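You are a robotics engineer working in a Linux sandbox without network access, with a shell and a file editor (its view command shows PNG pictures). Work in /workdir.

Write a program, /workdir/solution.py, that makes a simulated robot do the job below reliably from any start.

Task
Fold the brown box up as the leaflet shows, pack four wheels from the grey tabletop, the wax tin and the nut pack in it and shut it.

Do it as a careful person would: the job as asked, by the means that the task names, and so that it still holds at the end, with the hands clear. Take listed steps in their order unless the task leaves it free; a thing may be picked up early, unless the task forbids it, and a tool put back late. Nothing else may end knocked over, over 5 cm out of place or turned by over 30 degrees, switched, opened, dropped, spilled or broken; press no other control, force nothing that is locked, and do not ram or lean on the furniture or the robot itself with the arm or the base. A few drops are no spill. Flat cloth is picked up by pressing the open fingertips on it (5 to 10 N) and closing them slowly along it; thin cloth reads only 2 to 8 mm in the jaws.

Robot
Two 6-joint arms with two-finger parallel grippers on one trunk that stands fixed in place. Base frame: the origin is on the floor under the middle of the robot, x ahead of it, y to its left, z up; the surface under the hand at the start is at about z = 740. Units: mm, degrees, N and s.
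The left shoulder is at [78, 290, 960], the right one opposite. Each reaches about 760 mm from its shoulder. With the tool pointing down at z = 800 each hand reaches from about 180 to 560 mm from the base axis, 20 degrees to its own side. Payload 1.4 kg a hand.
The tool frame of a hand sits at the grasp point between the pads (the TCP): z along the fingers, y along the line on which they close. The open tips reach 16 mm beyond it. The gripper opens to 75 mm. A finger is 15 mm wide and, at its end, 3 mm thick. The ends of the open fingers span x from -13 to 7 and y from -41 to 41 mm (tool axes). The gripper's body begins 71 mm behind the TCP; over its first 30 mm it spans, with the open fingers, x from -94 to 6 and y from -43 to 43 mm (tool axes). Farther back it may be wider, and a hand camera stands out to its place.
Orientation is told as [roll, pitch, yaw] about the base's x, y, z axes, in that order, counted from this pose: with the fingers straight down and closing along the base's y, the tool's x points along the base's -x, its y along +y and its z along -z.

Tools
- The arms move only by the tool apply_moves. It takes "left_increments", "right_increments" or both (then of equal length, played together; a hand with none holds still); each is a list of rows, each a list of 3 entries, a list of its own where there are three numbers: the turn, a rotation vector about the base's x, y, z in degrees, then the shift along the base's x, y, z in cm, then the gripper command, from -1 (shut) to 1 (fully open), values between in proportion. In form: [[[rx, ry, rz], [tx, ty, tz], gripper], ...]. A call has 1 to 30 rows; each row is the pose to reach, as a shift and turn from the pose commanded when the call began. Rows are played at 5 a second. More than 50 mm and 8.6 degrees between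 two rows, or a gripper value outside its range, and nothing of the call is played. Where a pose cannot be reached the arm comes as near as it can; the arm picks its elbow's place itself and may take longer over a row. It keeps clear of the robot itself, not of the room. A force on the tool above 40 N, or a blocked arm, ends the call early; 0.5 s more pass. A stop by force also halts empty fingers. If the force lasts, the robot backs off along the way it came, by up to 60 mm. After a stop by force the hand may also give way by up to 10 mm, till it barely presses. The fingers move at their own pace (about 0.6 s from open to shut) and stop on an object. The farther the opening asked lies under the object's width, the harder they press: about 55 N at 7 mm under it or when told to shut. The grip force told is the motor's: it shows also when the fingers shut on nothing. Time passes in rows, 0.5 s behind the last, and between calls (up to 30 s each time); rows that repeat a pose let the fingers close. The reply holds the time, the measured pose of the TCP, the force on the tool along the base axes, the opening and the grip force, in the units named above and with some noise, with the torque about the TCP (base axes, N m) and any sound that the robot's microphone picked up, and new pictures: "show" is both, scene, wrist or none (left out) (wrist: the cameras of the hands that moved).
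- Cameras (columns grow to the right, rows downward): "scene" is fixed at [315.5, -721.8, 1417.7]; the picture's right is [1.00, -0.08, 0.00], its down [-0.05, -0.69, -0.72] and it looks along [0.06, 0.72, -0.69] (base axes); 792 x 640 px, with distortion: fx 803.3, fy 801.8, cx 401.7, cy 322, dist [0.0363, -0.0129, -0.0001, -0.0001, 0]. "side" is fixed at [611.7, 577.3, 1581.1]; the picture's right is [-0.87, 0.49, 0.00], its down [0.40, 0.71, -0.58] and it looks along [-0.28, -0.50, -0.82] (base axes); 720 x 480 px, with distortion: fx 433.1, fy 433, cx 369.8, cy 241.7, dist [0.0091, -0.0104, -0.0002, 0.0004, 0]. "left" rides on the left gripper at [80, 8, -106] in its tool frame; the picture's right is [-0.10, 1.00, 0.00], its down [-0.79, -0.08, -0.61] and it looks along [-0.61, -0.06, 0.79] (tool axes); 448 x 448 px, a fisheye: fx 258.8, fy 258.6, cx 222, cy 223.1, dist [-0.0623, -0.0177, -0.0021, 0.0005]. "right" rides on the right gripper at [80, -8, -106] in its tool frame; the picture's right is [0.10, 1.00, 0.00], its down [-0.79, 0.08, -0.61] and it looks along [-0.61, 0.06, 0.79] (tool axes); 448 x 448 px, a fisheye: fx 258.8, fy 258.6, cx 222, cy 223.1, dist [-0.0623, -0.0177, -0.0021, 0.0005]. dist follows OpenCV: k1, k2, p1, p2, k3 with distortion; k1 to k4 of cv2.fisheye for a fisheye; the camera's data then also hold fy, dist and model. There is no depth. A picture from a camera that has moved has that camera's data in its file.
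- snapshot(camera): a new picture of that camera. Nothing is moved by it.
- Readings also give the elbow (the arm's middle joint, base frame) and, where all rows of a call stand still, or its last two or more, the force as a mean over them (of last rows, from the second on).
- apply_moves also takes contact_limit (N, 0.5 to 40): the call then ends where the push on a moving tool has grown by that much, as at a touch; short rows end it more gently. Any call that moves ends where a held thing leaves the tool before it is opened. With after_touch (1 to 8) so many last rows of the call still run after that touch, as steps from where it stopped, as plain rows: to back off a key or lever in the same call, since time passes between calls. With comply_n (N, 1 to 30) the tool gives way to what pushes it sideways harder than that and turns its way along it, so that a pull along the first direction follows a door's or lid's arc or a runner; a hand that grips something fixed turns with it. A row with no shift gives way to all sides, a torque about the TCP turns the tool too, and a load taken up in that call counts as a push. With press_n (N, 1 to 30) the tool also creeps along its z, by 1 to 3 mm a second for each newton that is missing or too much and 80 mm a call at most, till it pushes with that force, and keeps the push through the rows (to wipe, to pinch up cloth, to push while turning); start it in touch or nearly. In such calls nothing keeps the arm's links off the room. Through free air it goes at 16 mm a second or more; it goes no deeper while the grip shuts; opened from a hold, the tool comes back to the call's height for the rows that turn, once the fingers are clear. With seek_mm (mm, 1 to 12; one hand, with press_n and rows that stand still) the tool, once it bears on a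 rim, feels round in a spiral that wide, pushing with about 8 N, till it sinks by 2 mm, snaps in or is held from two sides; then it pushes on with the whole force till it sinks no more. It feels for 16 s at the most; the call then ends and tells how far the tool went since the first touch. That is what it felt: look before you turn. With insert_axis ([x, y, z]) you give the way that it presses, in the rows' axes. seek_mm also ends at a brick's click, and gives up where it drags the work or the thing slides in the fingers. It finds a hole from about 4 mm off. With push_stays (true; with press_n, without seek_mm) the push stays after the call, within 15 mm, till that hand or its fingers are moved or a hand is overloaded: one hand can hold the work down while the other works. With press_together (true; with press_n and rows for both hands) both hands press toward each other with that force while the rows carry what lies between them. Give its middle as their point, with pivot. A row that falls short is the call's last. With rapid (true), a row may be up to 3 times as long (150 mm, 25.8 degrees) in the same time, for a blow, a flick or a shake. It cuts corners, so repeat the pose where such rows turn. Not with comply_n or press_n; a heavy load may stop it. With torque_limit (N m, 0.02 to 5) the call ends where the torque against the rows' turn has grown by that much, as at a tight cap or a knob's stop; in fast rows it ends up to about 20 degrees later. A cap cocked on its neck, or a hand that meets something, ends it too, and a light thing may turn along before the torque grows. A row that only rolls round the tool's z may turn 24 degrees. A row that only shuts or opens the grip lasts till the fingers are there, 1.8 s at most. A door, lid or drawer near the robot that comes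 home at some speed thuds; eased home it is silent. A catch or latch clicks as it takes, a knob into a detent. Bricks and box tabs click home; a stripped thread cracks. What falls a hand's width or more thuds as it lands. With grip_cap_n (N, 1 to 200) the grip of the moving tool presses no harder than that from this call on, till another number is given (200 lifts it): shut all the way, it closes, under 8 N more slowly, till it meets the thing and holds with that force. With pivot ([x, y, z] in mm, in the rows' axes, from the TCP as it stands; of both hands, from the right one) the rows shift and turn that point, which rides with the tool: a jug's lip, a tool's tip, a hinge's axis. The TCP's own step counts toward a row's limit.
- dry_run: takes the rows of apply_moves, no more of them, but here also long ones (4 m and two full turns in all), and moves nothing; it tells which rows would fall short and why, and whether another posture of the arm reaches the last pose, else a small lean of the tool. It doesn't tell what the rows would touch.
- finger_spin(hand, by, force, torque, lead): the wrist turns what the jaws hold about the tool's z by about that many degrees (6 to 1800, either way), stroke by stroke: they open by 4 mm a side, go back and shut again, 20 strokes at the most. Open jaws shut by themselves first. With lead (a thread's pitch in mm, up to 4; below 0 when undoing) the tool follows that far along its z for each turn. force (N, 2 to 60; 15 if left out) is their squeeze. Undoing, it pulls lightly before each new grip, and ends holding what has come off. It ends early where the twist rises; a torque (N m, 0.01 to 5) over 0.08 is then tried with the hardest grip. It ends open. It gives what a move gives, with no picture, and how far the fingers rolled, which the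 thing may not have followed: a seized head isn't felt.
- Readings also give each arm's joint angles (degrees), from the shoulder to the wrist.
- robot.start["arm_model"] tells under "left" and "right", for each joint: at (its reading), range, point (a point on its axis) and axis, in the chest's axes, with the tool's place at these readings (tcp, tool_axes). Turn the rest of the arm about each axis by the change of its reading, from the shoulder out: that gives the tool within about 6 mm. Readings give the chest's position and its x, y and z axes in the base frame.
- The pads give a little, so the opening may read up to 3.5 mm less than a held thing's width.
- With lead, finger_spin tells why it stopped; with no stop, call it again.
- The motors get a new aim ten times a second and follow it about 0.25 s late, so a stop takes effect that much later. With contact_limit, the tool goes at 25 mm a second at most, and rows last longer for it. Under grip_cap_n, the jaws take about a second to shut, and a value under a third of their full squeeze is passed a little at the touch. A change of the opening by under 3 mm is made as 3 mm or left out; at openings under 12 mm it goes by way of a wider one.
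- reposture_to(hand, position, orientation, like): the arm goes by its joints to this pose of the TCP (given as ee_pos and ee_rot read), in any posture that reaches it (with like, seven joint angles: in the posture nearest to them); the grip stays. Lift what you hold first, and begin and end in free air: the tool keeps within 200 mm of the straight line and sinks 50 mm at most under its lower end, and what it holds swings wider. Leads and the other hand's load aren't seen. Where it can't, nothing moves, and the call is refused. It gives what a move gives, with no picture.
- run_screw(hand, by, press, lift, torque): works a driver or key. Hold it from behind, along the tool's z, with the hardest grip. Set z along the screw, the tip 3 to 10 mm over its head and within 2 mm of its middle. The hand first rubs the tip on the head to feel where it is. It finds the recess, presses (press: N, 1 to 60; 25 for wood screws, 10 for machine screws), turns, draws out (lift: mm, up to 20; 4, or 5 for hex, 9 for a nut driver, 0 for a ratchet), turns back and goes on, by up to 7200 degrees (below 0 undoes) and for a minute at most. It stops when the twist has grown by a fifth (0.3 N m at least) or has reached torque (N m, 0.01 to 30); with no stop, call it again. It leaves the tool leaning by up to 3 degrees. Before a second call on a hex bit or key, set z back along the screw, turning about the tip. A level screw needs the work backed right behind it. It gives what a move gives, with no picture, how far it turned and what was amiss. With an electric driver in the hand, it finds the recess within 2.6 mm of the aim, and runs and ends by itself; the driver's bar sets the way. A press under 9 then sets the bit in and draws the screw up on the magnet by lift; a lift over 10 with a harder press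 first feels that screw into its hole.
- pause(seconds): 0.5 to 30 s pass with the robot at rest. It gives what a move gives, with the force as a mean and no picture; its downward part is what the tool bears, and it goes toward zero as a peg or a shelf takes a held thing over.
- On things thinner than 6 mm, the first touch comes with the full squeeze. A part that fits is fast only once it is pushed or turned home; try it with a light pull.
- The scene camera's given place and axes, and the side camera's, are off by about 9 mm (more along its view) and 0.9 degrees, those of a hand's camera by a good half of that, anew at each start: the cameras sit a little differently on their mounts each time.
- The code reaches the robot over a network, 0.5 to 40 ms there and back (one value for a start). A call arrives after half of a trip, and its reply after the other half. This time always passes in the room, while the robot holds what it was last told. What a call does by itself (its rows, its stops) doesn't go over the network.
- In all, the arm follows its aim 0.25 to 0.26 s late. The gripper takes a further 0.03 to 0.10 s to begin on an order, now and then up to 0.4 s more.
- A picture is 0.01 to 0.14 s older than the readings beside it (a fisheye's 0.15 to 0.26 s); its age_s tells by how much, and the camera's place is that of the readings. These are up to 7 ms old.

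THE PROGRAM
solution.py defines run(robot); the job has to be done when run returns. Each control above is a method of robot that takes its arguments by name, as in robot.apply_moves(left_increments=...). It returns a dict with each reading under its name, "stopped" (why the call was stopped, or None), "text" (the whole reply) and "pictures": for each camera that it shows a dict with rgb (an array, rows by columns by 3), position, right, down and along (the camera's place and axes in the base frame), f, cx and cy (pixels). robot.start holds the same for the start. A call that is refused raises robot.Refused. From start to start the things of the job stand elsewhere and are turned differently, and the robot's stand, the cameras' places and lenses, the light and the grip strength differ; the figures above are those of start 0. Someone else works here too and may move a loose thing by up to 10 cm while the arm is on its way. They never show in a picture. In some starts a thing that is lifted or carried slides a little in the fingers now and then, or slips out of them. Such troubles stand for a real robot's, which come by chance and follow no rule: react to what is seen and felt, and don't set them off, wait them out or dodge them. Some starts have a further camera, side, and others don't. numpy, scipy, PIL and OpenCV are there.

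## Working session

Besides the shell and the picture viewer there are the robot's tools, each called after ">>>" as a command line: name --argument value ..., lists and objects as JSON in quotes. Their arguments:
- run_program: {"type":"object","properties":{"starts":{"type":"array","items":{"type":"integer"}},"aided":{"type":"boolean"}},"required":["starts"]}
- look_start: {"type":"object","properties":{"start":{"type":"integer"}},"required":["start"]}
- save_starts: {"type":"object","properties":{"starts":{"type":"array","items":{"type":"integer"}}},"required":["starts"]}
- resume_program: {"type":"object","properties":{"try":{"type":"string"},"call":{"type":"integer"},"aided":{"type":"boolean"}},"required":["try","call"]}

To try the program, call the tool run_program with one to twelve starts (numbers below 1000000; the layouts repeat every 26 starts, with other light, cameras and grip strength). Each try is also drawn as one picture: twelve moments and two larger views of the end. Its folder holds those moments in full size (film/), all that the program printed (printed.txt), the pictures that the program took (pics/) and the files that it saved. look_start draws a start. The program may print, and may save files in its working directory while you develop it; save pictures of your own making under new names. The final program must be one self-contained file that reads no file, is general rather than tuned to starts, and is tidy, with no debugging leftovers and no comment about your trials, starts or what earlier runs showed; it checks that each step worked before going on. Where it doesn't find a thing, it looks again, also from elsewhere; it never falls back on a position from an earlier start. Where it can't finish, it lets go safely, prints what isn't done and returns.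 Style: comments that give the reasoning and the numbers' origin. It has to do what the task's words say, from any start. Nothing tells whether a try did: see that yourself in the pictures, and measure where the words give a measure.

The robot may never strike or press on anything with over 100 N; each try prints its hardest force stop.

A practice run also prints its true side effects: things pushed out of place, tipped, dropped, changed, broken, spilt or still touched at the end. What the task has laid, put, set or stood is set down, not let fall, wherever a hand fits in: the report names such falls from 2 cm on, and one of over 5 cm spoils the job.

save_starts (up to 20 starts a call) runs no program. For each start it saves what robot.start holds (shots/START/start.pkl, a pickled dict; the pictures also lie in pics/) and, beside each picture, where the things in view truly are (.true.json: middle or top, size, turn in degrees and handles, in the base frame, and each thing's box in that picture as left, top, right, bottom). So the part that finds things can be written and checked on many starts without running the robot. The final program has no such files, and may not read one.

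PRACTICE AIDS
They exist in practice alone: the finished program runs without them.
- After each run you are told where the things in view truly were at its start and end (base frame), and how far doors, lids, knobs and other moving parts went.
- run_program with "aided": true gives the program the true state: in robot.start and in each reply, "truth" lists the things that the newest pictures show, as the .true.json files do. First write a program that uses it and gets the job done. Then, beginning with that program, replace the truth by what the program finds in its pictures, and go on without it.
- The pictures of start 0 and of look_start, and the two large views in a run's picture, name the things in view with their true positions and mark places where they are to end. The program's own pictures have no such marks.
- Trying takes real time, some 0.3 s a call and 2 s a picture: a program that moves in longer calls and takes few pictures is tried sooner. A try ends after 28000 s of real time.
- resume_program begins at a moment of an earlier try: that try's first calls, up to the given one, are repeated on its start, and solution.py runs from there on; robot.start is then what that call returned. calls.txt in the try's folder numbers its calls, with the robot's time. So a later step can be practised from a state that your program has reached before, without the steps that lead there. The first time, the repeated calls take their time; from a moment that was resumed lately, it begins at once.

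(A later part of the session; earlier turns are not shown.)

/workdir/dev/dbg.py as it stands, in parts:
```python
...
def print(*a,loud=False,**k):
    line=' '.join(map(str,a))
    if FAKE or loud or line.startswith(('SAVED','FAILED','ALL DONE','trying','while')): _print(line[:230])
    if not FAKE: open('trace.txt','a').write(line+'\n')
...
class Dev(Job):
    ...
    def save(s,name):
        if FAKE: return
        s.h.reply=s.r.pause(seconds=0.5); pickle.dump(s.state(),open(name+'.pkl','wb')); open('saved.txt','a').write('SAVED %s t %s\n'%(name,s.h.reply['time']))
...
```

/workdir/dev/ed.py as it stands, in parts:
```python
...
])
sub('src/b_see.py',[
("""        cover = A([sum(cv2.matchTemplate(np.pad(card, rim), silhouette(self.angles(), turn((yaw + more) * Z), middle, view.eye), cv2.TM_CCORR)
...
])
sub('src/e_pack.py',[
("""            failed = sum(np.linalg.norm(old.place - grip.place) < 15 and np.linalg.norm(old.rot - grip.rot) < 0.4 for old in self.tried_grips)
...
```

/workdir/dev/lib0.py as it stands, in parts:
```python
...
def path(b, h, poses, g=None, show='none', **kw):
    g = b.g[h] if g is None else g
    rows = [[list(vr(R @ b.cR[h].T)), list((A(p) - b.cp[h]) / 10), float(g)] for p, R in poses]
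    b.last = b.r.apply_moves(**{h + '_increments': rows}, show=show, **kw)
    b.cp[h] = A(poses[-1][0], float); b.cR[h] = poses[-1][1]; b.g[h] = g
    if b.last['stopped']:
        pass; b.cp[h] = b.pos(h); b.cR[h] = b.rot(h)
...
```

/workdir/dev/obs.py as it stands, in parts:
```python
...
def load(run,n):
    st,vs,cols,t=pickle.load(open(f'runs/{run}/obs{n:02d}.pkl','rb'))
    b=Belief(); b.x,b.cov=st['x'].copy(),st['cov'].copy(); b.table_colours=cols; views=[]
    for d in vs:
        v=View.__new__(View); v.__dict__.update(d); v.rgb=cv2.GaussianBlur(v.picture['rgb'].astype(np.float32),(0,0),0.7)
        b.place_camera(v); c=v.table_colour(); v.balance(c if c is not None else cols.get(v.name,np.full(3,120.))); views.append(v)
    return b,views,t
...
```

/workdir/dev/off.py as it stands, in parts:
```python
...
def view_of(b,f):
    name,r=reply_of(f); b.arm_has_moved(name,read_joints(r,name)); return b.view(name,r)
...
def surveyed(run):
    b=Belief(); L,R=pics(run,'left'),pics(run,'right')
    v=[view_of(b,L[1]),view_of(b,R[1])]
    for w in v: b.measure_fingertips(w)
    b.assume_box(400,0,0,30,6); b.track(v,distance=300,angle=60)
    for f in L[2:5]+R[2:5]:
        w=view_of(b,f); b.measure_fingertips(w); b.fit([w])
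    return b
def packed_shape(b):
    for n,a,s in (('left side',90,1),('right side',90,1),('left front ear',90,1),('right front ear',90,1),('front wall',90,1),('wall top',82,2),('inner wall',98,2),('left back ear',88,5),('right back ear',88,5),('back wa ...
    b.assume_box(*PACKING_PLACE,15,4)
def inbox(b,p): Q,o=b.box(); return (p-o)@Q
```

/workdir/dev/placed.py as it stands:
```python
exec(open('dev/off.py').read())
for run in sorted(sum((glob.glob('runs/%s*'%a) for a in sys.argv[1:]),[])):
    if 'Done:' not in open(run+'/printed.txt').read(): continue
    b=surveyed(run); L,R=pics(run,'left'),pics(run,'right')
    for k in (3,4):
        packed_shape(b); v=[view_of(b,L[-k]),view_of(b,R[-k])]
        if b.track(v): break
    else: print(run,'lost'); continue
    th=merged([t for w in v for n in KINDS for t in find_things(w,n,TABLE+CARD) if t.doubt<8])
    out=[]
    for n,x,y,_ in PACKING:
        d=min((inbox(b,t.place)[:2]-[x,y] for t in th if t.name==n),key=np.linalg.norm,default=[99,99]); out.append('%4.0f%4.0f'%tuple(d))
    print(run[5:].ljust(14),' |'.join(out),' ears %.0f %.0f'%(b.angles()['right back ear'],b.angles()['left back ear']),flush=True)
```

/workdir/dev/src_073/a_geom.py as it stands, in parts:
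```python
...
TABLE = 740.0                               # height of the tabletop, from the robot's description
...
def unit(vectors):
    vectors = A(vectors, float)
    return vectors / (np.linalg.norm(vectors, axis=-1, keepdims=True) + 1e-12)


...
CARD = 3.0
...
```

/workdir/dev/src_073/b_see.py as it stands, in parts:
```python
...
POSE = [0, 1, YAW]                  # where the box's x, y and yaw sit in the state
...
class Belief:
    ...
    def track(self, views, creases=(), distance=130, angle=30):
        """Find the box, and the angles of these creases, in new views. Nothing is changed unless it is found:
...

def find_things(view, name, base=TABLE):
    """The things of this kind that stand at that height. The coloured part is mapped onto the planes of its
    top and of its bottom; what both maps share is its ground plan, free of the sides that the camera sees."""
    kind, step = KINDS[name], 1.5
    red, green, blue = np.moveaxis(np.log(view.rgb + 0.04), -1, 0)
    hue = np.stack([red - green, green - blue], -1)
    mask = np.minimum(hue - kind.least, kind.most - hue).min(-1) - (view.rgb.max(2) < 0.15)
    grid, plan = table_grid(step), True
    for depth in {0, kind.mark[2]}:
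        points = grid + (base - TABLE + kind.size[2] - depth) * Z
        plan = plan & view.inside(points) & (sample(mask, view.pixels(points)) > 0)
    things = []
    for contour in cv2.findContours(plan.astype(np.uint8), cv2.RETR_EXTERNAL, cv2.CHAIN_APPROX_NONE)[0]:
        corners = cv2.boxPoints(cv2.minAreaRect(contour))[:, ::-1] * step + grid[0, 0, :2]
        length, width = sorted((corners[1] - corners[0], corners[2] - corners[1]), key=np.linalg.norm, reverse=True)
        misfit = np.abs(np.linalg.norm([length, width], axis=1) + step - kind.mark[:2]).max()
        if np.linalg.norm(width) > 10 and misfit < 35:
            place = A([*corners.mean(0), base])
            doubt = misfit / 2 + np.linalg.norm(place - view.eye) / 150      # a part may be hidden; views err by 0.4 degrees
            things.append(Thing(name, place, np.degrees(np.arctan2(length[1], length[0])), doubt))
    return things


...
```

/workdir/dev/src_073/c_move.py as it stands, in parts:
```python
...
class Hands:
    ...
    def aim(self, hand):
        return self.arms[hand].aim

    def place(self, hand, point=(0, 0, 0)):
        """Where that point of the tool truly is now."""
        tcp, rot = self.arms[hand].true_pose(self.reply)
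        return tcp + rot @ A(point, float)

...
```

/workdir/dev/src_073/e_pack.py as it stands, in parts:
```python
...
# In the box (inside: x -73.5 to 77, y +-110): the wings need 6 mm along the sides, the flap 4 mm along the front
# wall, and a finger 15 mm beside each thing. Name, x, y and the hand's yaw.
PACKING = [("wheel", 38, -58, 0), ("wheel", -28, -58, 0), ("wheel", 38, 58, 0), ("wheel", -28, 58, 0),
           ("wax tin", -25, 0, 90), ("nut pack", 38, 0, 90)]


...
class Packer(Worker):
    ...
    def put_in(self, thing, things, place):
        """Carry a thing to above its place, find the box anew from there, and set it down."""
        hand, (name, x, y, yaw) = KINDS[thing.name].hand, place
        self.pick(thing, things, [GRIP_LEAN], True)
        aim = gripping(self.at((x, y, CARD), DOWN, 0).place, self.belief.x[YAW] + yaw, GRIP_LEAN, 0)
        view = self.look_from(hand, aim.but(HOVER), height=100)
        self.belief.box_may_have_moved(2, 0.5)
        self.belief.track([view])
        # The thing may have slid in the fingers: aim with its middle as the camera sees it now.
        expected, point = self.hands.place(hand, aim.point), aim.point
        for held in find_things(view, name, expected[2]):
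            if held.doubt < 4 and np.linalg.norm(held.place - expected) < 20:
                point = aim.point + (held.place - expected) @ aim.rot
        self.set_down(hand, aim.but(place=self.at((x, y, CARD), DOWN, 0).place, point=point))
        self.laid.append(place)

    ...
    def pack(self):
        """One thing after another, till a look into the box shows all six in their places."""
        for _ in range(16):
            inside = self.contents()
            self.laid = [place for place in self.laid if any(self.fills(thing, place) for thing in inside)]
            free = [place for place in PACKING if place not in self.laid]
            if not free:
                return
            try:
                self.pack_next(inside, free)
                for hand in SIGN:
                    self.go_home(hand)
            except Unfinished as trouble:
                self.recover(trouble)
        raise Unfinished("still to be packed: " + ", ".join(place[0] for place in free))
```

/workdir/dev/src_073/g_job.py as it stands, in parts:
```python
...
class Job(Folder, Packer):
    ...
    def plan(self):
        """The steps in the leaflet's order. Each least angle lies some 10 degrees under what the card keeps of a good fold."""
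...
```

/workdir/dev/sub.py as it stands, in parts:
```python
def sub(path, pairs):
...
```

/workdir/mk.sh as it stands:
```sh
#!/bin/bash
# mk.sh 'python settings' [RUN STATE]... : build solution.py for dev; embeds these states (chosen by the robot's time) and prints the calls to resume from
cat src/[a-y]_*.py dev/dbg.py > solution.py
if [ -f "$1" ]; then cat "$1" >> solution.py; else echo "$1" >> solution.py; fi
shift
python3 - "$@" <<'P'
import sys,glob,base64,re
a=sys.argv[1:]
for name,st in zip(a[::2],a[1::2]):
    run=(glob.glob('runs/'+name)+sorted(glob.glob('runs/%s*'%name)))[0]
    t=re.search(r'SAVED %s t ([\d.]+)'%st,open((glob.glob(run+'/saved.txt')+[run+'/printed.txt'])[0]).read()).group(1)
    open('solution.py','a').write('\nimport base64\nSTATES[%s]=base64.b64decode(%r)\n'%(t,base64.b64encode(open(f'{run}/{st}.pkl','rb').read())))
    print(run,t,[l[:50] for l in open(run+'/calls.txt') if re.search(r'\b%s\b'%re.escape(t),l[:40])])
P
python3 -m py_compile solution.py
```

```bash
cd /workdir; python3 - <<'P'
import sys; sys.path.insert(0,'dev')
from sub import sub
sub('src/e_pack.py',[
('''# wall, and a finger 15 mm beside each thing. Name, x, y and the hand's yaw.
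PACKING = [("wheel", 38, -58, 0), ("wheel", -28, -58, 0), ("wheel", 38, 58, 0), ("wheel", -28, 58, 0),
           ("wax tin", -25, 0, 90), ("nut pack", 38, 0, 90)]
''','''# wall, and a finger 15 mm beside each thing. Things come to stand 2 mm beyond these aims, away from the hand's camera.
# Name, x, y and the hand's yaw.
PACKING = [("wheel", 36, -58, 0), ("wheel", -31, -58, 0), ("wheel", 36, 58, 0), ("wheel", -31, 58, 0),
           ("wax tin", -25, -2, 90), ("nut pack", 38, -2, 90)]
'''),
('''        # The thing may have slid in the fingers: aim with its middle as the camera sees it now.
        expected, point = self.hands.place(hand, aim.point), aim.point
        for held in find_things(view, name, expected[2]):
            if held.doubt < 4 and np.linalg.norm(held.place - expected) < 20:
                point = aim.point + (held.place - expected) @ aim.rot
''','''        # The thing may have slid in the fingers. The camera sees it at such a slant that 3 mm of height look like
        # 7 mm aside, so only what goes beyond that is made up for.
        expected, point = self.hands.place(hand, aim.point), aim.point
        for held in find_things(view, name, expected[2]):
            slide = held.place - expected
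            if held.doubt < 4 and 7 < np.linalg.norm(slide) < 25:
                point = aim.point + (slide - 7 * unit(slide)) @ aim.rot
'''),
('''        for _ in range(16):
            inside''','''        for _ in range(24):
            inside'''),
])
sub('src/b_see.py',[
('''def find_things(view, name, base=TABLE):
''','''def patches(plan, longest):
    """The rectangles round the patches of a map. A longer one is two round marks that touch: its two largest circles."""
    for contour in cv2.findContours(plan.astype(np.uint8), cv2.RETR_EXTERNAL, cv2.CHAIN_APPROX_NONE)[0]:
        if max(cv2.minAreaRect(contour)[1]) <= longest:
            yield cv2.minAreaRect(contour)
            continue
        patch = cv2.drawContours(np.zeros(plan.shape, np.uint8), [contour], 0, 1, cv2.FILLED)
        for _ in range(2):
            _, radius, _, centre = cv2.minMaxLoc(cv2.distanceTransform(patch, cv2.DIST_L2, cv2.DIST_MASK_PRECISE))
            cv2.circle(patch, centre, int(radius), 0, cv2.FILLED)
            yield centre, (2 * radius - 2, 2 * radius - 2), 0


def find_things(view, name, base=TABLE):
'''),
('''    for contour in cv2.findContours(plan.astype(np.uint8), cv2.RETR_EXTERNAL, cv2.CHAIN_APPROX_NONE)[0]:
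        corners = cv2.boxPoints(cv2.minAreaRect(contour))[:, ::-1] * step + grid[0, 0, :2]
''','''    for rectangle in patches(plan, 1.4 * kind.mark[0] / step if kind.count > 1 else np.inf):
        corners = cv2.boxPoints(rectangle)[:, ::-1] * step + grid[0, 0, :2]
'''),
])
P
cat > dev/t_split.py <<'P'
exec(open('dev/off.py').read())
run='runs/073_start2020'; b=surveyed(run); packed_shape(b)
f=lambda n:glob.glob(run+'/pics/%s_*.png'%n)[0]
print(b.track([view_of(b,f(573)),view_of(b,f(575))]))
for n in (555,573,575,577,583,591,593,595,605,675,676,677,682,690):
    w=view_of(b,f(n)); print(n,w.name,[(*inbox(b,t.place)[:2].round().astype(int).tolist(),round(t.doubt,1)) for t in find_things(w,'wheel',TABLE+CARD)])
P
python3 dev/t_split.py | sed 's/np.float[0-9]*//g'
python3 dev/mont.py 073_start2011 6 300 225_left 238_left 248_left 311_left 323_left 330_left 342_left 352_left 395_left 407_left 461_left 475_left 492_left 509_left 523_left 551_left 580_left 608_left
```

```text
True
555 left [(4, -52, (2.9))]
573 left [(-17, -67, (5.9)), (29, -61, (8.8))]
575 right [(29, -58, (2.5)), (-35, -54, (5.5)), (-347, 282, (7.7))]
577 left [(-181, 356, (2.7)), (19, -56, (4.7)), (-26, -69, (6.5))]
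583 left [(31, -56, (1.6)), (-26, -68, (10.7))]
591 left [(36, 55, (2.9)), (-27, -63, (2.4)), (33, -59, (8.0))]
593 right [(36, 54, (3.0)), (29, -58, (2.1)), (-35, -53, (5.5)), (-346, 280, (8.0))]
595 left [(39, 56, (2.6)), (-11, -60, (3.1)), (37, -58, (7.1))]
605 left [(39, 56, (1.8)), (-10, -59, (3.5)), (37, -52, (8.4))]
675 left [(39, 54, (1.7)), (35, -57, (3.7)), (-22, -64, (12.0))]
676 left [(38, 56, (2.8)), (32, -55, (2.3)), (-25, -48, (10.4))]
677 left [(40, 57, (2.4)), (36, -55, (3.5)), (-22, -63, (9.7))]
682 left [(39, 55, (2.5)), (197, -66, (8.4))]
690 left [(36, 54, (2.9)), (30, -57, (2.2)), (-27, -57, (2.0))]
(1800, 900)
```

View /workdir/dev/v.png

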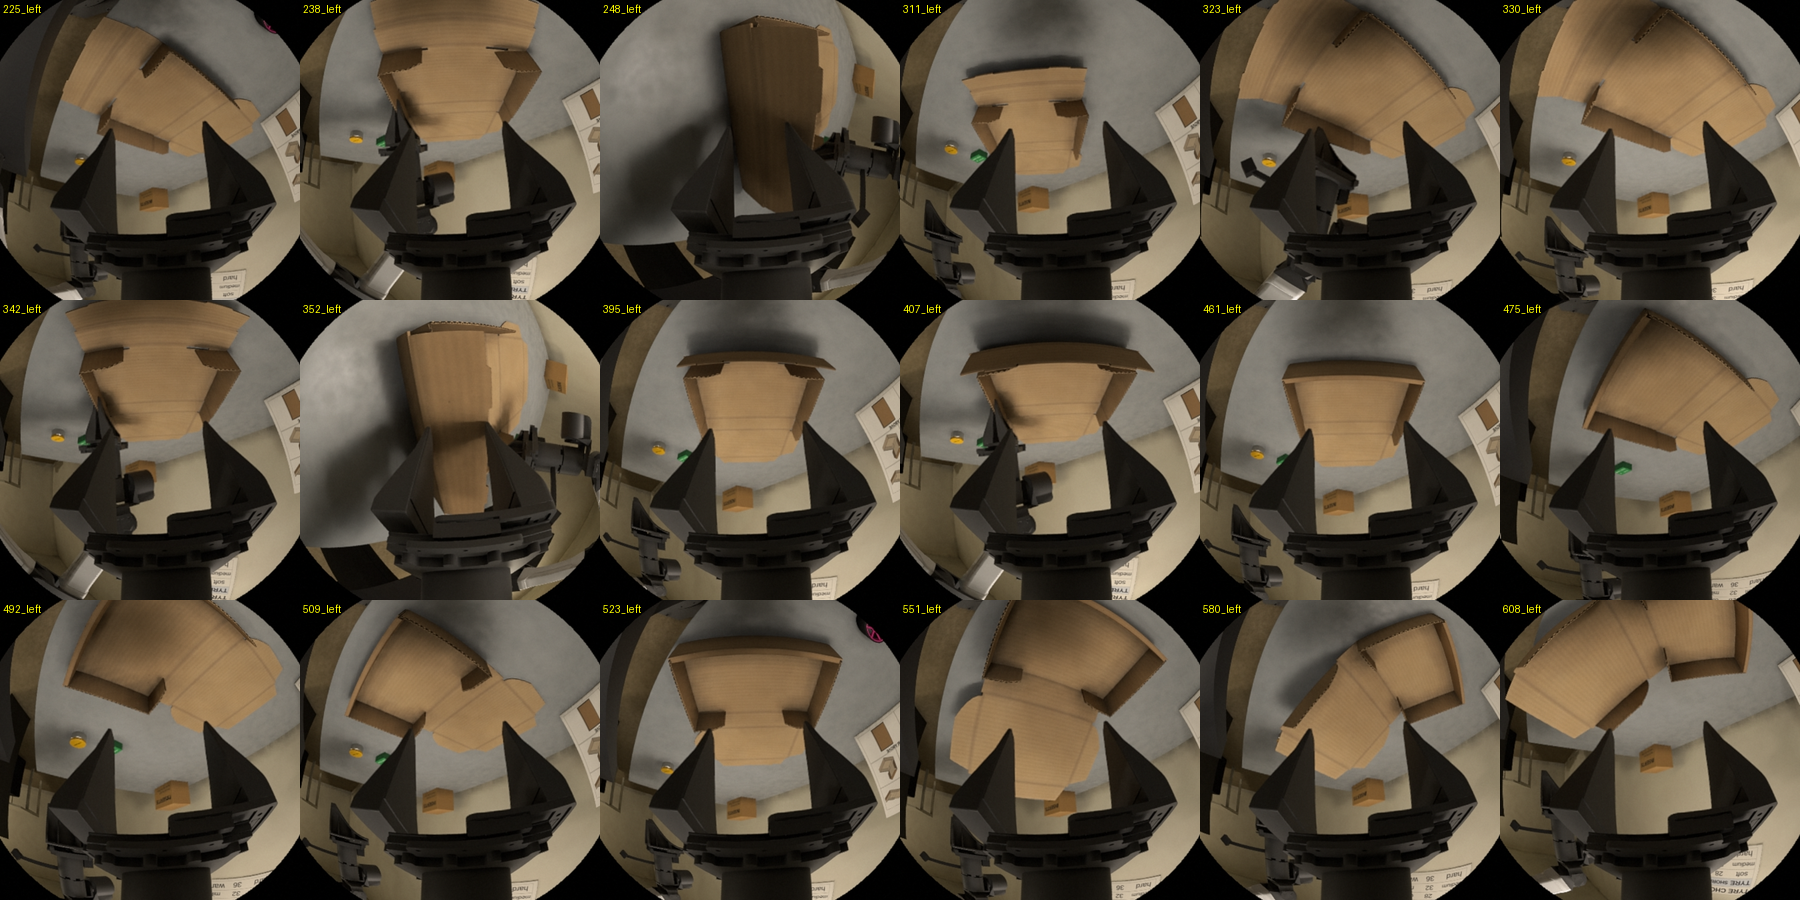

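```bash
cd /workdir; cat > dev/t_split2.py <<'P'
exec(open('dev/off.py').read())
run='runs/073_start2020'; b=surveyed(run)
f=lambda n:glob.glob(run+'/pics/%s_*.png'%n)[0]
for a in (537,555,573):
    packed_shape(b); v=[view_of(b,f(a)),view_of(b,f(a+2))]; print(b.track(v),b.x[POSE].round(1))
    for w in v: print(a,w.name,[(*inbox(b,t.place)[:2].round().astype(int).tolist(),round(float(t.doubt),1)) for t in find_things(w,'wheel',TABLE+CARD)])
for n in (595,605,675,676,690):
  for h in (0,13,27):
    w=view_of(b,f(n)); print(n,h,[(*inbox(b,t.place)[:2].round().astype(int).tolist(),round(float(t.doubt),1)) for t in find_things(w,'wheel',TABLE+CARD+h)])
P
python3 dev/t_split2.py; sed -n '/def is_rolled/,/def raise_lid/p' src/f_fold.py | head -5; grep -n "    def " src/f_fold.py
```

```text
True [366.8 -23.7 -41.7]
537 left []
537 right [(-74, 256, 4.8), (-232, 219, 5.6), (-331, 273, 8.5)]
True [367.2 -23.9 -41.6]
555 left [(25, -56, 2.2)]
555 right [(28, -58, 2.5), (-232, 217, 4.9), (-329, 270, 7.7)]
True [380.  -40.8 -40.7]
573 left [(-18, -68, 5.7), (26, -61, 8.8)]
573 right [(29, -58, 1.7), (-35, -53, 6.1), (-345, 280, 7.7)]
595 0 [(36, 55, 1.8), (-13, -59, 4.0), (34, -59, 7.5)]
595 13 [(19, 45, 3.9), (-27, -59, 5.7), (16, -58, 9.5)]
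595 27 [(0, 35, 6.0), (-40, -57, 7.9), (-3, -51, 11.7)]
605 0 [(37, 55, 2.6), (-12, -61, 3.7), (35, -52, 8.4)]
605 13 [(19, 46, 4.7), (-25, -59, 6.0), (18, -51, 10.3)]
605 27 [(-1, 36, 6.7), (-40, -57, 7.9), (-2, -52, 12.0)]
675 0 [(37, 54, 1.7), (34, -56, 3.7), (-23, -64, 11.2)]
675 13 [(21, 49, 3.8), (17, -51, 5.6), (-35, -58, 6.6)]
675 27 [(2, 44, 6.0), (0, -46, 7.8), (-46, -52, 4.7)]
676 0 [(37, 57, 2.8), (32, -56, 2.3), (-26, -48, 10.4)]
676 13 [(24, 36, 4.1), (18, -64, 4.7), (-33, -58, 7.3)]
676 27 [(9, 15, 6.1), (5, -74, 7.3), (-42, -70, 7.2)]
690 0 [(35, 54, 2.2), (29, -57, 3.0), (-28, -57, 2.0)]
690 13 [(21, 52, 3.4), (16, -51, 3.6), (-37, -51, 3.4)]
690 27 [(6, 51, 4.9), (2, -46, 4.9), (-47, -46, 4.7)]
    def is_rolled(self):
        """Let go, the wall stays rolled only with its tabs caught; else it springs back to a bend of 105 at the most."""
        return self.bend() > 150

    def assume_front_wall_rolled(self):
39:    def press(self, hand, x, y, force=HOLD):
45:    def braced(self, hand, *aims, hold=-HOLD * Z, **options):
53:    def follow(self, hand, aims, most=14, ways=(1, 1, 1), **options):
67:    def check_hold(self, hand, what, thickness=CARD):
72:    def relax(self, hand, push=0 * Z):
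77:    def pinch(self, hand, what, thickness=CARD, relax=True, force=200):
84:    def roll(self, hand, crease, end, push=-3 * Z, **options):
95:    def is_near(self, pose, within=(18, 18, 5)):
98:    def lifting_place(self):
104:    def carry_box(self, hand, pose, push=0 * Z):
112:    def drag_blank(self):
124:    def tip_box(self, hand, angle, x):
131:    def hold_front(self, flipped, y, height=16, lean=0, force=30):
139:    def leave_front(self):
142:    def take_box_to(self, pose):
153:    def bear_down(self):
158:    def move_box(self, pose):
166:    def side_pinch(self, side, angle, opening, x=0, depth=25, tilt=None):
172:    def take_side(self, side, **where):
179:    def hold_right_side(self):
187:    def return_to_work_place(self):
193:    def set_side(self, side):
200:    def lift_back_ear(self):
206:        def on_ear(gap, push, angle=0, rise=0):
218:    def raise_right_side(self):
221:        def under_ear(y, z, opening=55):
236:    def fold_right_side(self):
247:    def raise_left_side(self):
250:        def under_side(y, z):
263:    def fold_left_side(self):
272:    def fold_ear(self, side, end):
286:        def against(angle, opening, gap=0, force=0):
294:        def closing(angle, force=0):
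312:    def bend(self):
315:    def is_rolled(self):
319:    def assume_front_wall_rolled(self):
323:    def on_front_flap(self, wall, top, inner, lean, opening, force, reach):
330:    def curling(self, bend, wall=90, effort=1):
341:    def hold_for_front_wall(self):
350:    def raise_front_wall(self):
366:    def raise_sprung_wall(self, bend):
375:    def roll_front_wall(self, start):
377:        def astride(opening, height, down, lean=0):
394:    def lock_front_wall(self):
417:    def fold_front_wall(self):
432:    def flap_pinch(self, opening, wall, flap, tilt=20, push=(0, 0, 0)):
439:    def raise_lid(self):
460:    def fold_wing(self, side):
466:        def astride(angle, opening, folds):
470:        def rolling(first, last):
486:    def fold_flap(self):
502:    def assume_lid(self, *angles):
506:    def shut_lid(self, overhang):
510:        def shoehorn(lean):
514:        def on_lid(wall, lid, force, gap=0):
```

```bash
cd /workdir; sed -n '1,95p;131,137p;166,191p;308,430p' src/f_fold.py
```

```text
# ---------------------------------------------------------------- folding
# A crease keeps a little under 0.6 of the angle at which it was held, and resists with about 2 N mm for each mm of
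# its length. The angles and pushes below follow from that, and from the blank's and the fingers' sizes.

# Places for the box (x, y, yaw). By the arm model, each step's poses lie within the joints' ranges there, and keep
# the hands clear of each other, the robot's base and the leaflet.
WORK_PLACE = (385, -55, 0)          # a hand at each side
FRONT_PLACE = (430, -70, -50)       # the front wall faces the left hand
BACK_EARS_PLACE = (345, -85, 0)
REGRIP_PLACE = (350, 15, -50)       # the left wrist's range allows both of its holds on the front wall
LID_PLACE = (365, 0, -80)           # from here on the lid points at the right hand
WING_PLACES = {"right": (490, -27, -112), "left": (450, -15, -127)}
FLAP_PLACE = (385, -15, -75)
PACKING_PLACE = (370, -20, -40)     # the lid points away from both hands' ways into the box
SHUTTING_PLACE = (425, -25, -116)

HOLD = 16.0                         # N on the floor panel; twice what it takes to fold a wall
WRIST_TILT = {"left": 28, "right": 14}      # toward the robot: lets the wrist lean far over the box
DOUBLE_WALL = 10.0                  # thickness of the rolled front wall, with the ears in it
WALL_MIDDLE, WALL_OUTSIDE, WALL_TOP = -HALF_X + CARD, -HALF_X - CARD / 2, WALL + CARD       # its x and z in the box frame


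def easy_axes(hand, place, outward):
    """Fingers down and the wrist leant outward, and also toward the shoulder where the arm would else be stretched."""
    inward = unit((SHOULDER[hand] - place)[:2])
    for lean in range(0, 50, 5):
        rot = tool_axes(0, lean * inward + [0, SIGN[hand] * outward])
        joints = inverse(hand, place - rot @ TIP, rot)
        if joints is not None and joints[2] > 45:
            break
    return rot


class Folder(Worker):
    """Folds the box. Places are given in the flat blank's coordinates, and follow the panel that they are on."""

    def press(self, hand, x, y, force=HOLD):
        """Hold the box down with the lower edge of the shut fingers' ends."""
        spot = self.at((x, y, CARD), DOWN, 0, push=-force * Z)
        rot = easy_axes(hand, spot.place, 22)
        self.touch(hand, spot.but(rot=rot, point=TIP_EDGE if rot[2, 0] < 0 else TIP - 13 * X))

    def braced(self, hand, *aims, hold=-HOLD * Z, **options):
        """Move one hand while the other, which holds the box, leans against its push."""
        holder = self.hands.aim(OTHER[hand])
        paths = {hand: list(aims)}
        if hold is not None:
            paths[OTHER[hand]] = [holder.but(push=hold - aim.push * [1, 1, 0]) for aim in aims]
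        self.both(paths, **options)

    def follow(self, hand, aims, most=14, ways=(1, 1, 1), **options):
        """Go through the aims against springy card, adding to their push what each miss shows to be lacking, along
        those of the base's axes that are given. It adds 2 N at a time, so that card that yields is not overrun."""
        extra = np.zeros(3)
        for aim in aims:
            for _ in range(4):
                push = aim.push + extra
                push *= min(1, most / (np.linalg.norm(push) + 1e-9))
                self.braced(hand, aim.but(push=push), yielding=True, **options)
                miss = self.miss(hand) * ways
                extra = push - aim.push + np.clip(0.7 * self.hands.arms[hand].force_for(miss) * ways, -2, 2)
                if np.linalg.norm(miss) < 6:
                    break

    def check_hold(self, hand, what, thickness=CARD):
        """The pads give, so the opening reads less than the card's thickness; on nothing it reads 0."""
        if not 0.3 * thickness < self.opening(hand) < thickness + 3:
            raise Unfinished(f"the {hand} hand does not hold the {what}")

    def relax(self, hand, push=0 * Z):
        """Take the place where the hand has come to rest as its aim, so that it no longer strains the box."""
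        aim = self.hands.aim(hand)
        self.go(hand, aim.but(place=self.hands.place(hand, aim.point), push=push))

    def pinch(self, hand, what, thickness=CARD, relax=True, force=200):
        """Shut the jaws on card. Under a cap on their force they take twice as long."""
        self.go(hand, self.hands.aim(hand).but(opening=0), rest=3 if force > 55 else 6, grip_cap_n=force, yielding=True)
        self.check_hold(hand, what, thickness)
        if relax:
            self.relax(hand)

    def roll(self, hand, crease, end, push=-3 * Z, **options):
        """Swing the pinched card about its crease. The slight push keeps the crease on the table."""
        (axes, shift), start = self.belief.frames()[crease], self.angle(crease)
        axis, pivot = axes @ PANELS[crease].axis, axes @ PANELS[crease].pivot + shift
        aim = self.hands.aim(hand).but(push=push)
        self.go(hand, *[aim.turned(axis * (angle - start), pivot) for angle in steps(start, end)], **options)
        self.check_hold(hand, crease)
        self.belief.assume_crease(crease, end, 3)

    # ----- moving the box

    def is_near(self, pose, within=(18, 18, 5)):
    def hold_front(self, flipped, y, height=16, lean=0, force=30):
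        """The double front wall is a rigid handle for the whole box, though a hard squeeze works its tabs loose.
        The wrist's range lets the left hand hold it at yaws of 60 to -55 degrees, and flipped at -20 to -200."""
        grip = self.at((WALL_MIDDLE, y, height), tool_axes(90 if flipped else -90, (0, lean)), 40)
        self.travel("left", grip.but(70 * Z), grip.but(40 * Z), height=125)
        self.go("left", grip)
        self.pinch("left", "front wall", DOUBLE_WALL, force=force)
    def side_pinch(self, side, angle, opening, x=0, depth=25, tilt=None):
        """The fingers astride a side wall, their ends so far down from its upper edge."""
        s = SIGN[side]
        rot = turn(-s * 90 * X) @ turn(-(WRIST_TILT[side] if tilt is None else tilt) * Y) @ DOWN
        return self.at((x, s * (HALF_Y + WALL - depth), CARD / 2), rot, opening, panel=side + " side", angle=angle)

    def take_side(self, side, **where):
        """The jaws open 16 mm to each side of the card, and the lower finger keeps 6 mm off the table."""
        self.travel(side, self.side_pinch(side, None, 36, depth=-25, **where))
        astride = self.side_pinch(side, None, 36, **where)
        self.go(side, astride.but(max(0, TABLE + 6 - astride.lowest) * Z), speed=40)
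        self.pinch(side, side + " side")

    def hold_right_side(self):
        """Pinch the right side, and slide the box to the work place by it."""
        self.take_side("right")
        if not self.is_near(WORK_PLACE):
            self.roll("right", "right side", 85, 0 * Z)
            self.carry_box("right", WORK_PLACE)
            self.observe(["left"])

    def return_to_work_place(self):
        if not self.is_near(WORK_PLACE, (40, 40, 12)):
            self.hold_right_side()
            self.withdraw("right", opening=30)
            self.observe(SIGN)
    # ----- the front wall
    # Its three creases keep too little to be folded one by one. So the left hand, once under the flat wall,
    # stays on it till it is rolled over the ears. "Bend" is the sum of the wall top's and the inner wall's angles.

    def bend(self):
        return self.angle("wall top") + self.angle("inner wall")

    def is_rolled(self):
        """Let go, the wall stays rolled only with its tabs caught; else it springs back to a bend of 105 at the most."""
        return self.bend() > 150

    def assume_front_wall_rolled(self):
        for name, angle in (("front wall", 90), ("wall top", 80), ("inner wall", 100), ("right side", 88), ("left side", 88)):
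            self.belief.assume_crease(name, angle, 2)

    def on_front_flap(self, wall, top, inner, lean, opening, force, reach):
        """The left hand's farther fingertip on the outside of the inner wall, with the three creases at these angles."""
        axes, shift = panel_frames(dict(zip(FRONT_CREASES, (wall, top, inner))))["inner wall"]
        corner = np.interp(wall + top + inner, [160, 200], [3, 0])      # first the finger's back touches, later its pad
        return self.at(axes @ A([-reach, 25, 0]) + shift, tool_axes(-90, (-lean, 0)), opening,
                       (0, opening / 2 + corner, TIP[2]), force * axes[:, 2])

    def curling(self, bend, wall=90, effort=1):
        """The farther fingertip curls the wall top and the inner wall over by so much in all, while the nearer one
        comes to lie outside the front wall. Lean and spare opening keep that one from landing on the wall's top."""
        top, reach = min(max(bend - 15, bend / 2), 98), np.interp(bend, [24, 60], [167, 173])       # the first crease yields first
        lean = min(45, np.interp(bend, [20, 45, 80, 105, 125], [45, 35, 25, 14, 0]) + 90 - wall)
        moment, spare = np.interp(bend, [0, 45, 80, 120], [0, 330, 330, 300]), np.interp(bend, [30, 84, 112], [30, 14, 0])
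        tip = self.on_front_flap(wall, top, bend - top, lean, 0, 0, reach)
        span = (tip.place - self.at((-HALF_X, 0, CARD / 2), DOWN, 0).place) @ self.way([sin(wall), 0, cos(wall)]) + CARD / 2
        aim = self.on_front_flap(wall, top, bend - top, lean, span / sin(wall + lean) + spare, effort * moment / (reach - 135), reach)
        return aim.but(push=aim.push + self.way(X) * max(0, 3.5 - aim.push @ self.way(X)))        # 3.5 N keep the front wall up

    def hold_for_front_wall(self):
        """Held a little beyond upright, the right side's edge is a stop for the front wall."""
        if not self.is_near(FRONT_PLACE, (40, 40, 12)):
            self.return_to_work_place()
        self.take_side("right", x=15, tilt=-20)
        self.roll("right", "right side", 93, 0 * Z)
        self.carry_box("right", FRONT_PLACE)
        self.observe(["left"])

    def raise_front_wall(self):
        """The right hand tips the box, so that the left fingers get under the flat wall and can push it up."""
        held = self.hands.aim("right")
        self.tip_box("right", 9, 150)
        low = self.at((-155, 25, 14), tool_axes(-90, (-45, 0)), 0)
        self.travel("left", low.but(self.way([-50, 0, 60])), low.but(self.way([-45, 0, 3])))
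        self.go("left", low)
        under = self.on_front_flap(14, 7, 6, 45, 0, 2.5, 152)
        self.both({"right": [held.but(push=-5 * Z - under.push * [1, 1, 0])], "left": [under]}, speed=40)
        self.braced("left", under)
        self.braced("left", *[self.on_front_flap(angle, 8, 7, 45, max(0, angle - 45), 3.5, 158) for angle in steps(14, 88)])
        for name, angle in (("front wall", 89), ("wall top", 6), ("inner wall", 5), ("left front ear", 90), ("right front ear", 90)):
            self.belief.assume_crease(name, angle, 3)
        self.belief.box_may_have_moved(6, 2)
        self.belief.fit(self.hands.look([*self.fixed_cameras, "left"]))

    def raise_sprung_wall(self, bend):
        """A wall that has sprung half way back is taken between the jaws as it stands."""
        wall = self.angle("front wall")
        first = self.curling(bend - 10, wall).but(push=0 * Z)
        first = first.but(opening=min(75, first.opening + 12))
        self.travel("left", first.but(-50 * first.rot[:, 2]), height=125)
        self.go("left", first)
        self.follow("left", [self.curling(bend, angle, 0) for angle in steps(wall, 90)])

    def roll_front_wall(self, start):
        """Curl the wall over from that bend on, slide the jaws down astride it, and squeeze it together."""
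        def astride(opening, height, down, lean=0):
            return self.at((WALL_OUTSIDE, 25, height), tool_axes(-90, (0, lean)), opening, (0, -opening / 2, TIP[2]), (2, 0, -down))

        self.belief.assume_crease("right side", 93, 2)
        self.roll("right", "right side", 89, -5 * Z)        # the inner wall has to pass between the sides
        self.follow("left", [self.curling(bend) for bend in range(24, 61, 12) if bend > start])
        # From here on a harder push inward would only bend the ears into the inner wall's way.
        self.follow("left", [self.curling(bend) for bend in range(72, 121, 12) if bend > start - 12], ways=Z)
        self.follow("left", [astride(36, 24, 10), astride(31, 19, 8)], most=18, ways=Z)
        # The sloping wall bears the hand up till it is nearly upright. The lean makes room for the right hand.
        for opening, down, lean in ((24, 6, 0), (17, 4, 0), (12, 3, 0), (12, 3, 24), (0, 2, 24)):
            self.braced("left", astride(max(opening, 9), 20, down, lean).but(opening=opening), yielding=True, rest=2)
        self.check_hold("left", "front wall", DOUBLE_WALL)
        self.assume_front_wall_rolled()
        self.relax("left", -2 * Z)
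        self.withdraw("right", opening=30)

    def lock_front_wall(self):
        """The right hand presses on the wall's top while the left jaws hold the tabs over their slots. They click
        in at about 22 N once the jaws let the inner wall slide; if not, the jaws squeeze them into line again.
        It takes both hands' push, each well under the 40 N stop, to seat them so deep that the wall can be a handle."""
        self.observe(["right"])
        top = self.at((WALL_MIDDLE, -90, WALL_TOP), tool_axes(0, (0, -10)), 0, TIP - 3 * X, -27 * Z)
        felt = self.in_box(self.hands.place("left", TIP))[0]        # the wall's middle; its inner edge stands highest
        beside = self.at((felt + 2, 45, WALL_TOP), tool_axes(-90, (0, 24)), 0, TIP_EDGE)
        self.go("left", self.hands.aim("left"), grip_cap_n=7, rest=4, yielding=True)
        self.touch("right", top)
        for opening, force in ((14, 27), (0, 29), (14, 31), (0, 27), (14, 33)):
            self.go("right", top.but(push=-force * Z), rest=2, yielding=True)
            self.go("left", self.hands.aim("left").but(opening=opening), grip_cap_n=30, rest=5, yielding=True)
            if self.hands.clicks:
                break
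        self.draw_back("left", 55, 30)
        if self.hands.clicks:
            self.go("left", beside.but(14 * Z))
            self.go("left", beside.but(-3 * Z), speed=20)
            self.go("left", beside.but(push=-28 * Z), rest=15, yielding=True)
        self.withdraw("left", 40)
        self.withdraw("right", 30)

    def fold_front_wall(self):
        if self.is_rolled():
            self.hold_front(False, 25, lean=24)
        else:
            bend, self.hands.clicks = self.bend(), 0
            self.hold_for_front_wall()
            if self.angle("front wall") < 25:
                self.raise_front_wall()
            else:
                self.raise_sprung_wall(bend)
            self.roll_front_wall(bend)
        self.lock_front_wall()

    # ----- the lid
```

```bash
cd /workdir; python3 - <<'P'
from PIL import Image, ImageDraw
import glob,os
items=[('073_start2011',248),('073_start2011',352),('073_start2020',226),('064_start121',None),('073_start2019',None),('073_start2005',None),('073_start1064',None),('073_start2015',None)]
import json,numpy as np
W=Image.new('RGB',(4*448,2*448))
for i,(r,n) in enumerate(items):
    fs=sorted(glob.glob('runs/%s/pics/*_left.png'%r))
    if n is None:
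        f=min([f for f in fs if 120<int(os.path.basename(f)[:3])<300],key=lambda f:json.load(open(f[:-4]+'.json'))['position'][2])
    else: f='runs/%s/pics/%03d_left.png'%(r,n)
    im=Image.open(f).convert('RGB'); ImageDraw.Draw(im).text((3,3),r+' '+os.path.basename(f),fill=(255,255,0)); W.paste(im,(i%4*448,i//4*448))
W.save('dev/v.png')
P
sed -n '225,300p' runs/073_start2011/calls.txt | awk '{printf "%s:%s%s ", $1,$2,($4=="apply_moves"?"":$4)}'
```

```text
225:472.4 226:473.6 227:474.3 228:475.5 229:476.4 230:477.3 231:478.4 232:479.6 233:480.7 234:481.8 235:483.2 236:484.9 237:486.6 238:487.7 239:488.6 240:491.3 241:492.6 242:496.4 243:497.1reposture_to 244:497.1snapshot 245:497.1snapshot 246:500.5 247:503.5 248:505.5 249:511.3 250:513.1 251:514.8 252:515.9 253:517.8 254:518.9 255:521.6 256:522.7 257:524.6 258:525.7 259:527.6 260:528.9 261:530.8 262:532.5 263:533.8 264:534.9 265:540.9 266:541.6reposture_to 267:543.9 268:548.9 269:548.9snapshot 270:549.0snapshot 271:551.3 272:553.2 273:556.6 274:559.5 275:565.7 276:567.6 277:569.5 278:570.2 279:570.9 280:573.7 281:573.7snapshot 282:573.8snapshot 283:576.3 284:578.4 285:581.0 286:582.3 287:585.0 288:585.0snapshot 289:585.1snapshot 290:587.6 291:589.8 292:593.1 293:596.0 294:599.6 295:601.5 296:603.4 297:604.1 298:605.2 299:609.1 300:609.1snapshot 
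```

View /workdir/dev/v.png

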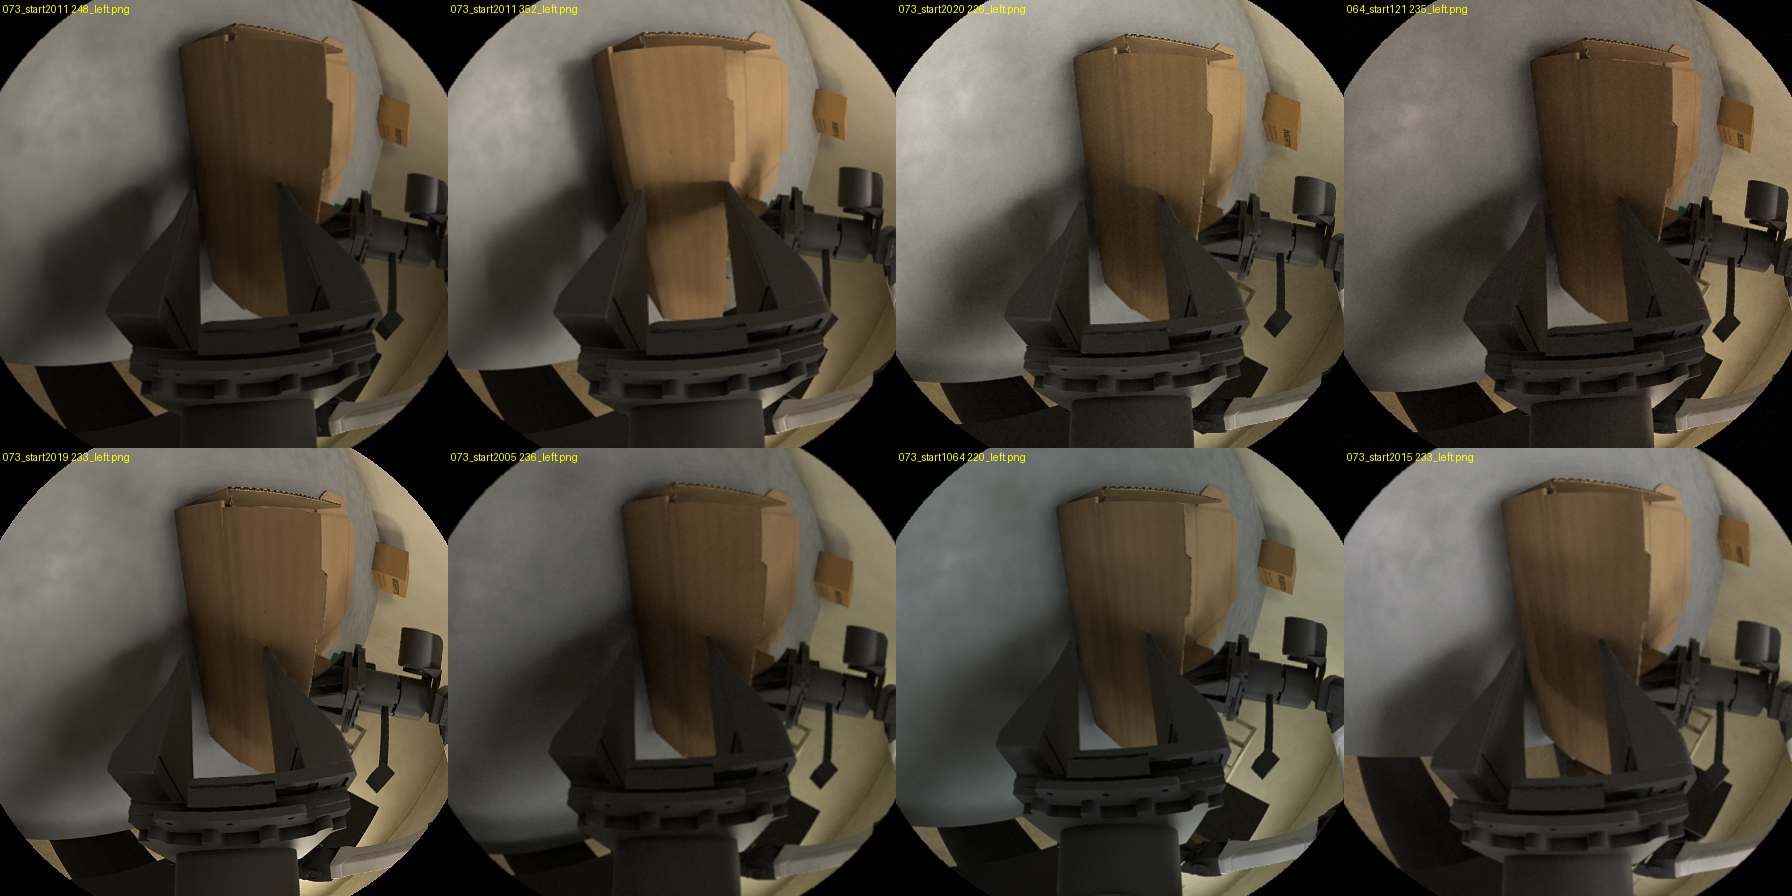

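```bash
cd /workdir
./mk.sh 'Dev.trace=1; TRACE={"roll_front_wall":2,"lock_front_wall":2,"raise_sprung_wall":2,"shut_lid":2}'; df -h /workdir | tail -1
```

```text
/dev/vda        252G   15G   67G  19% /
```

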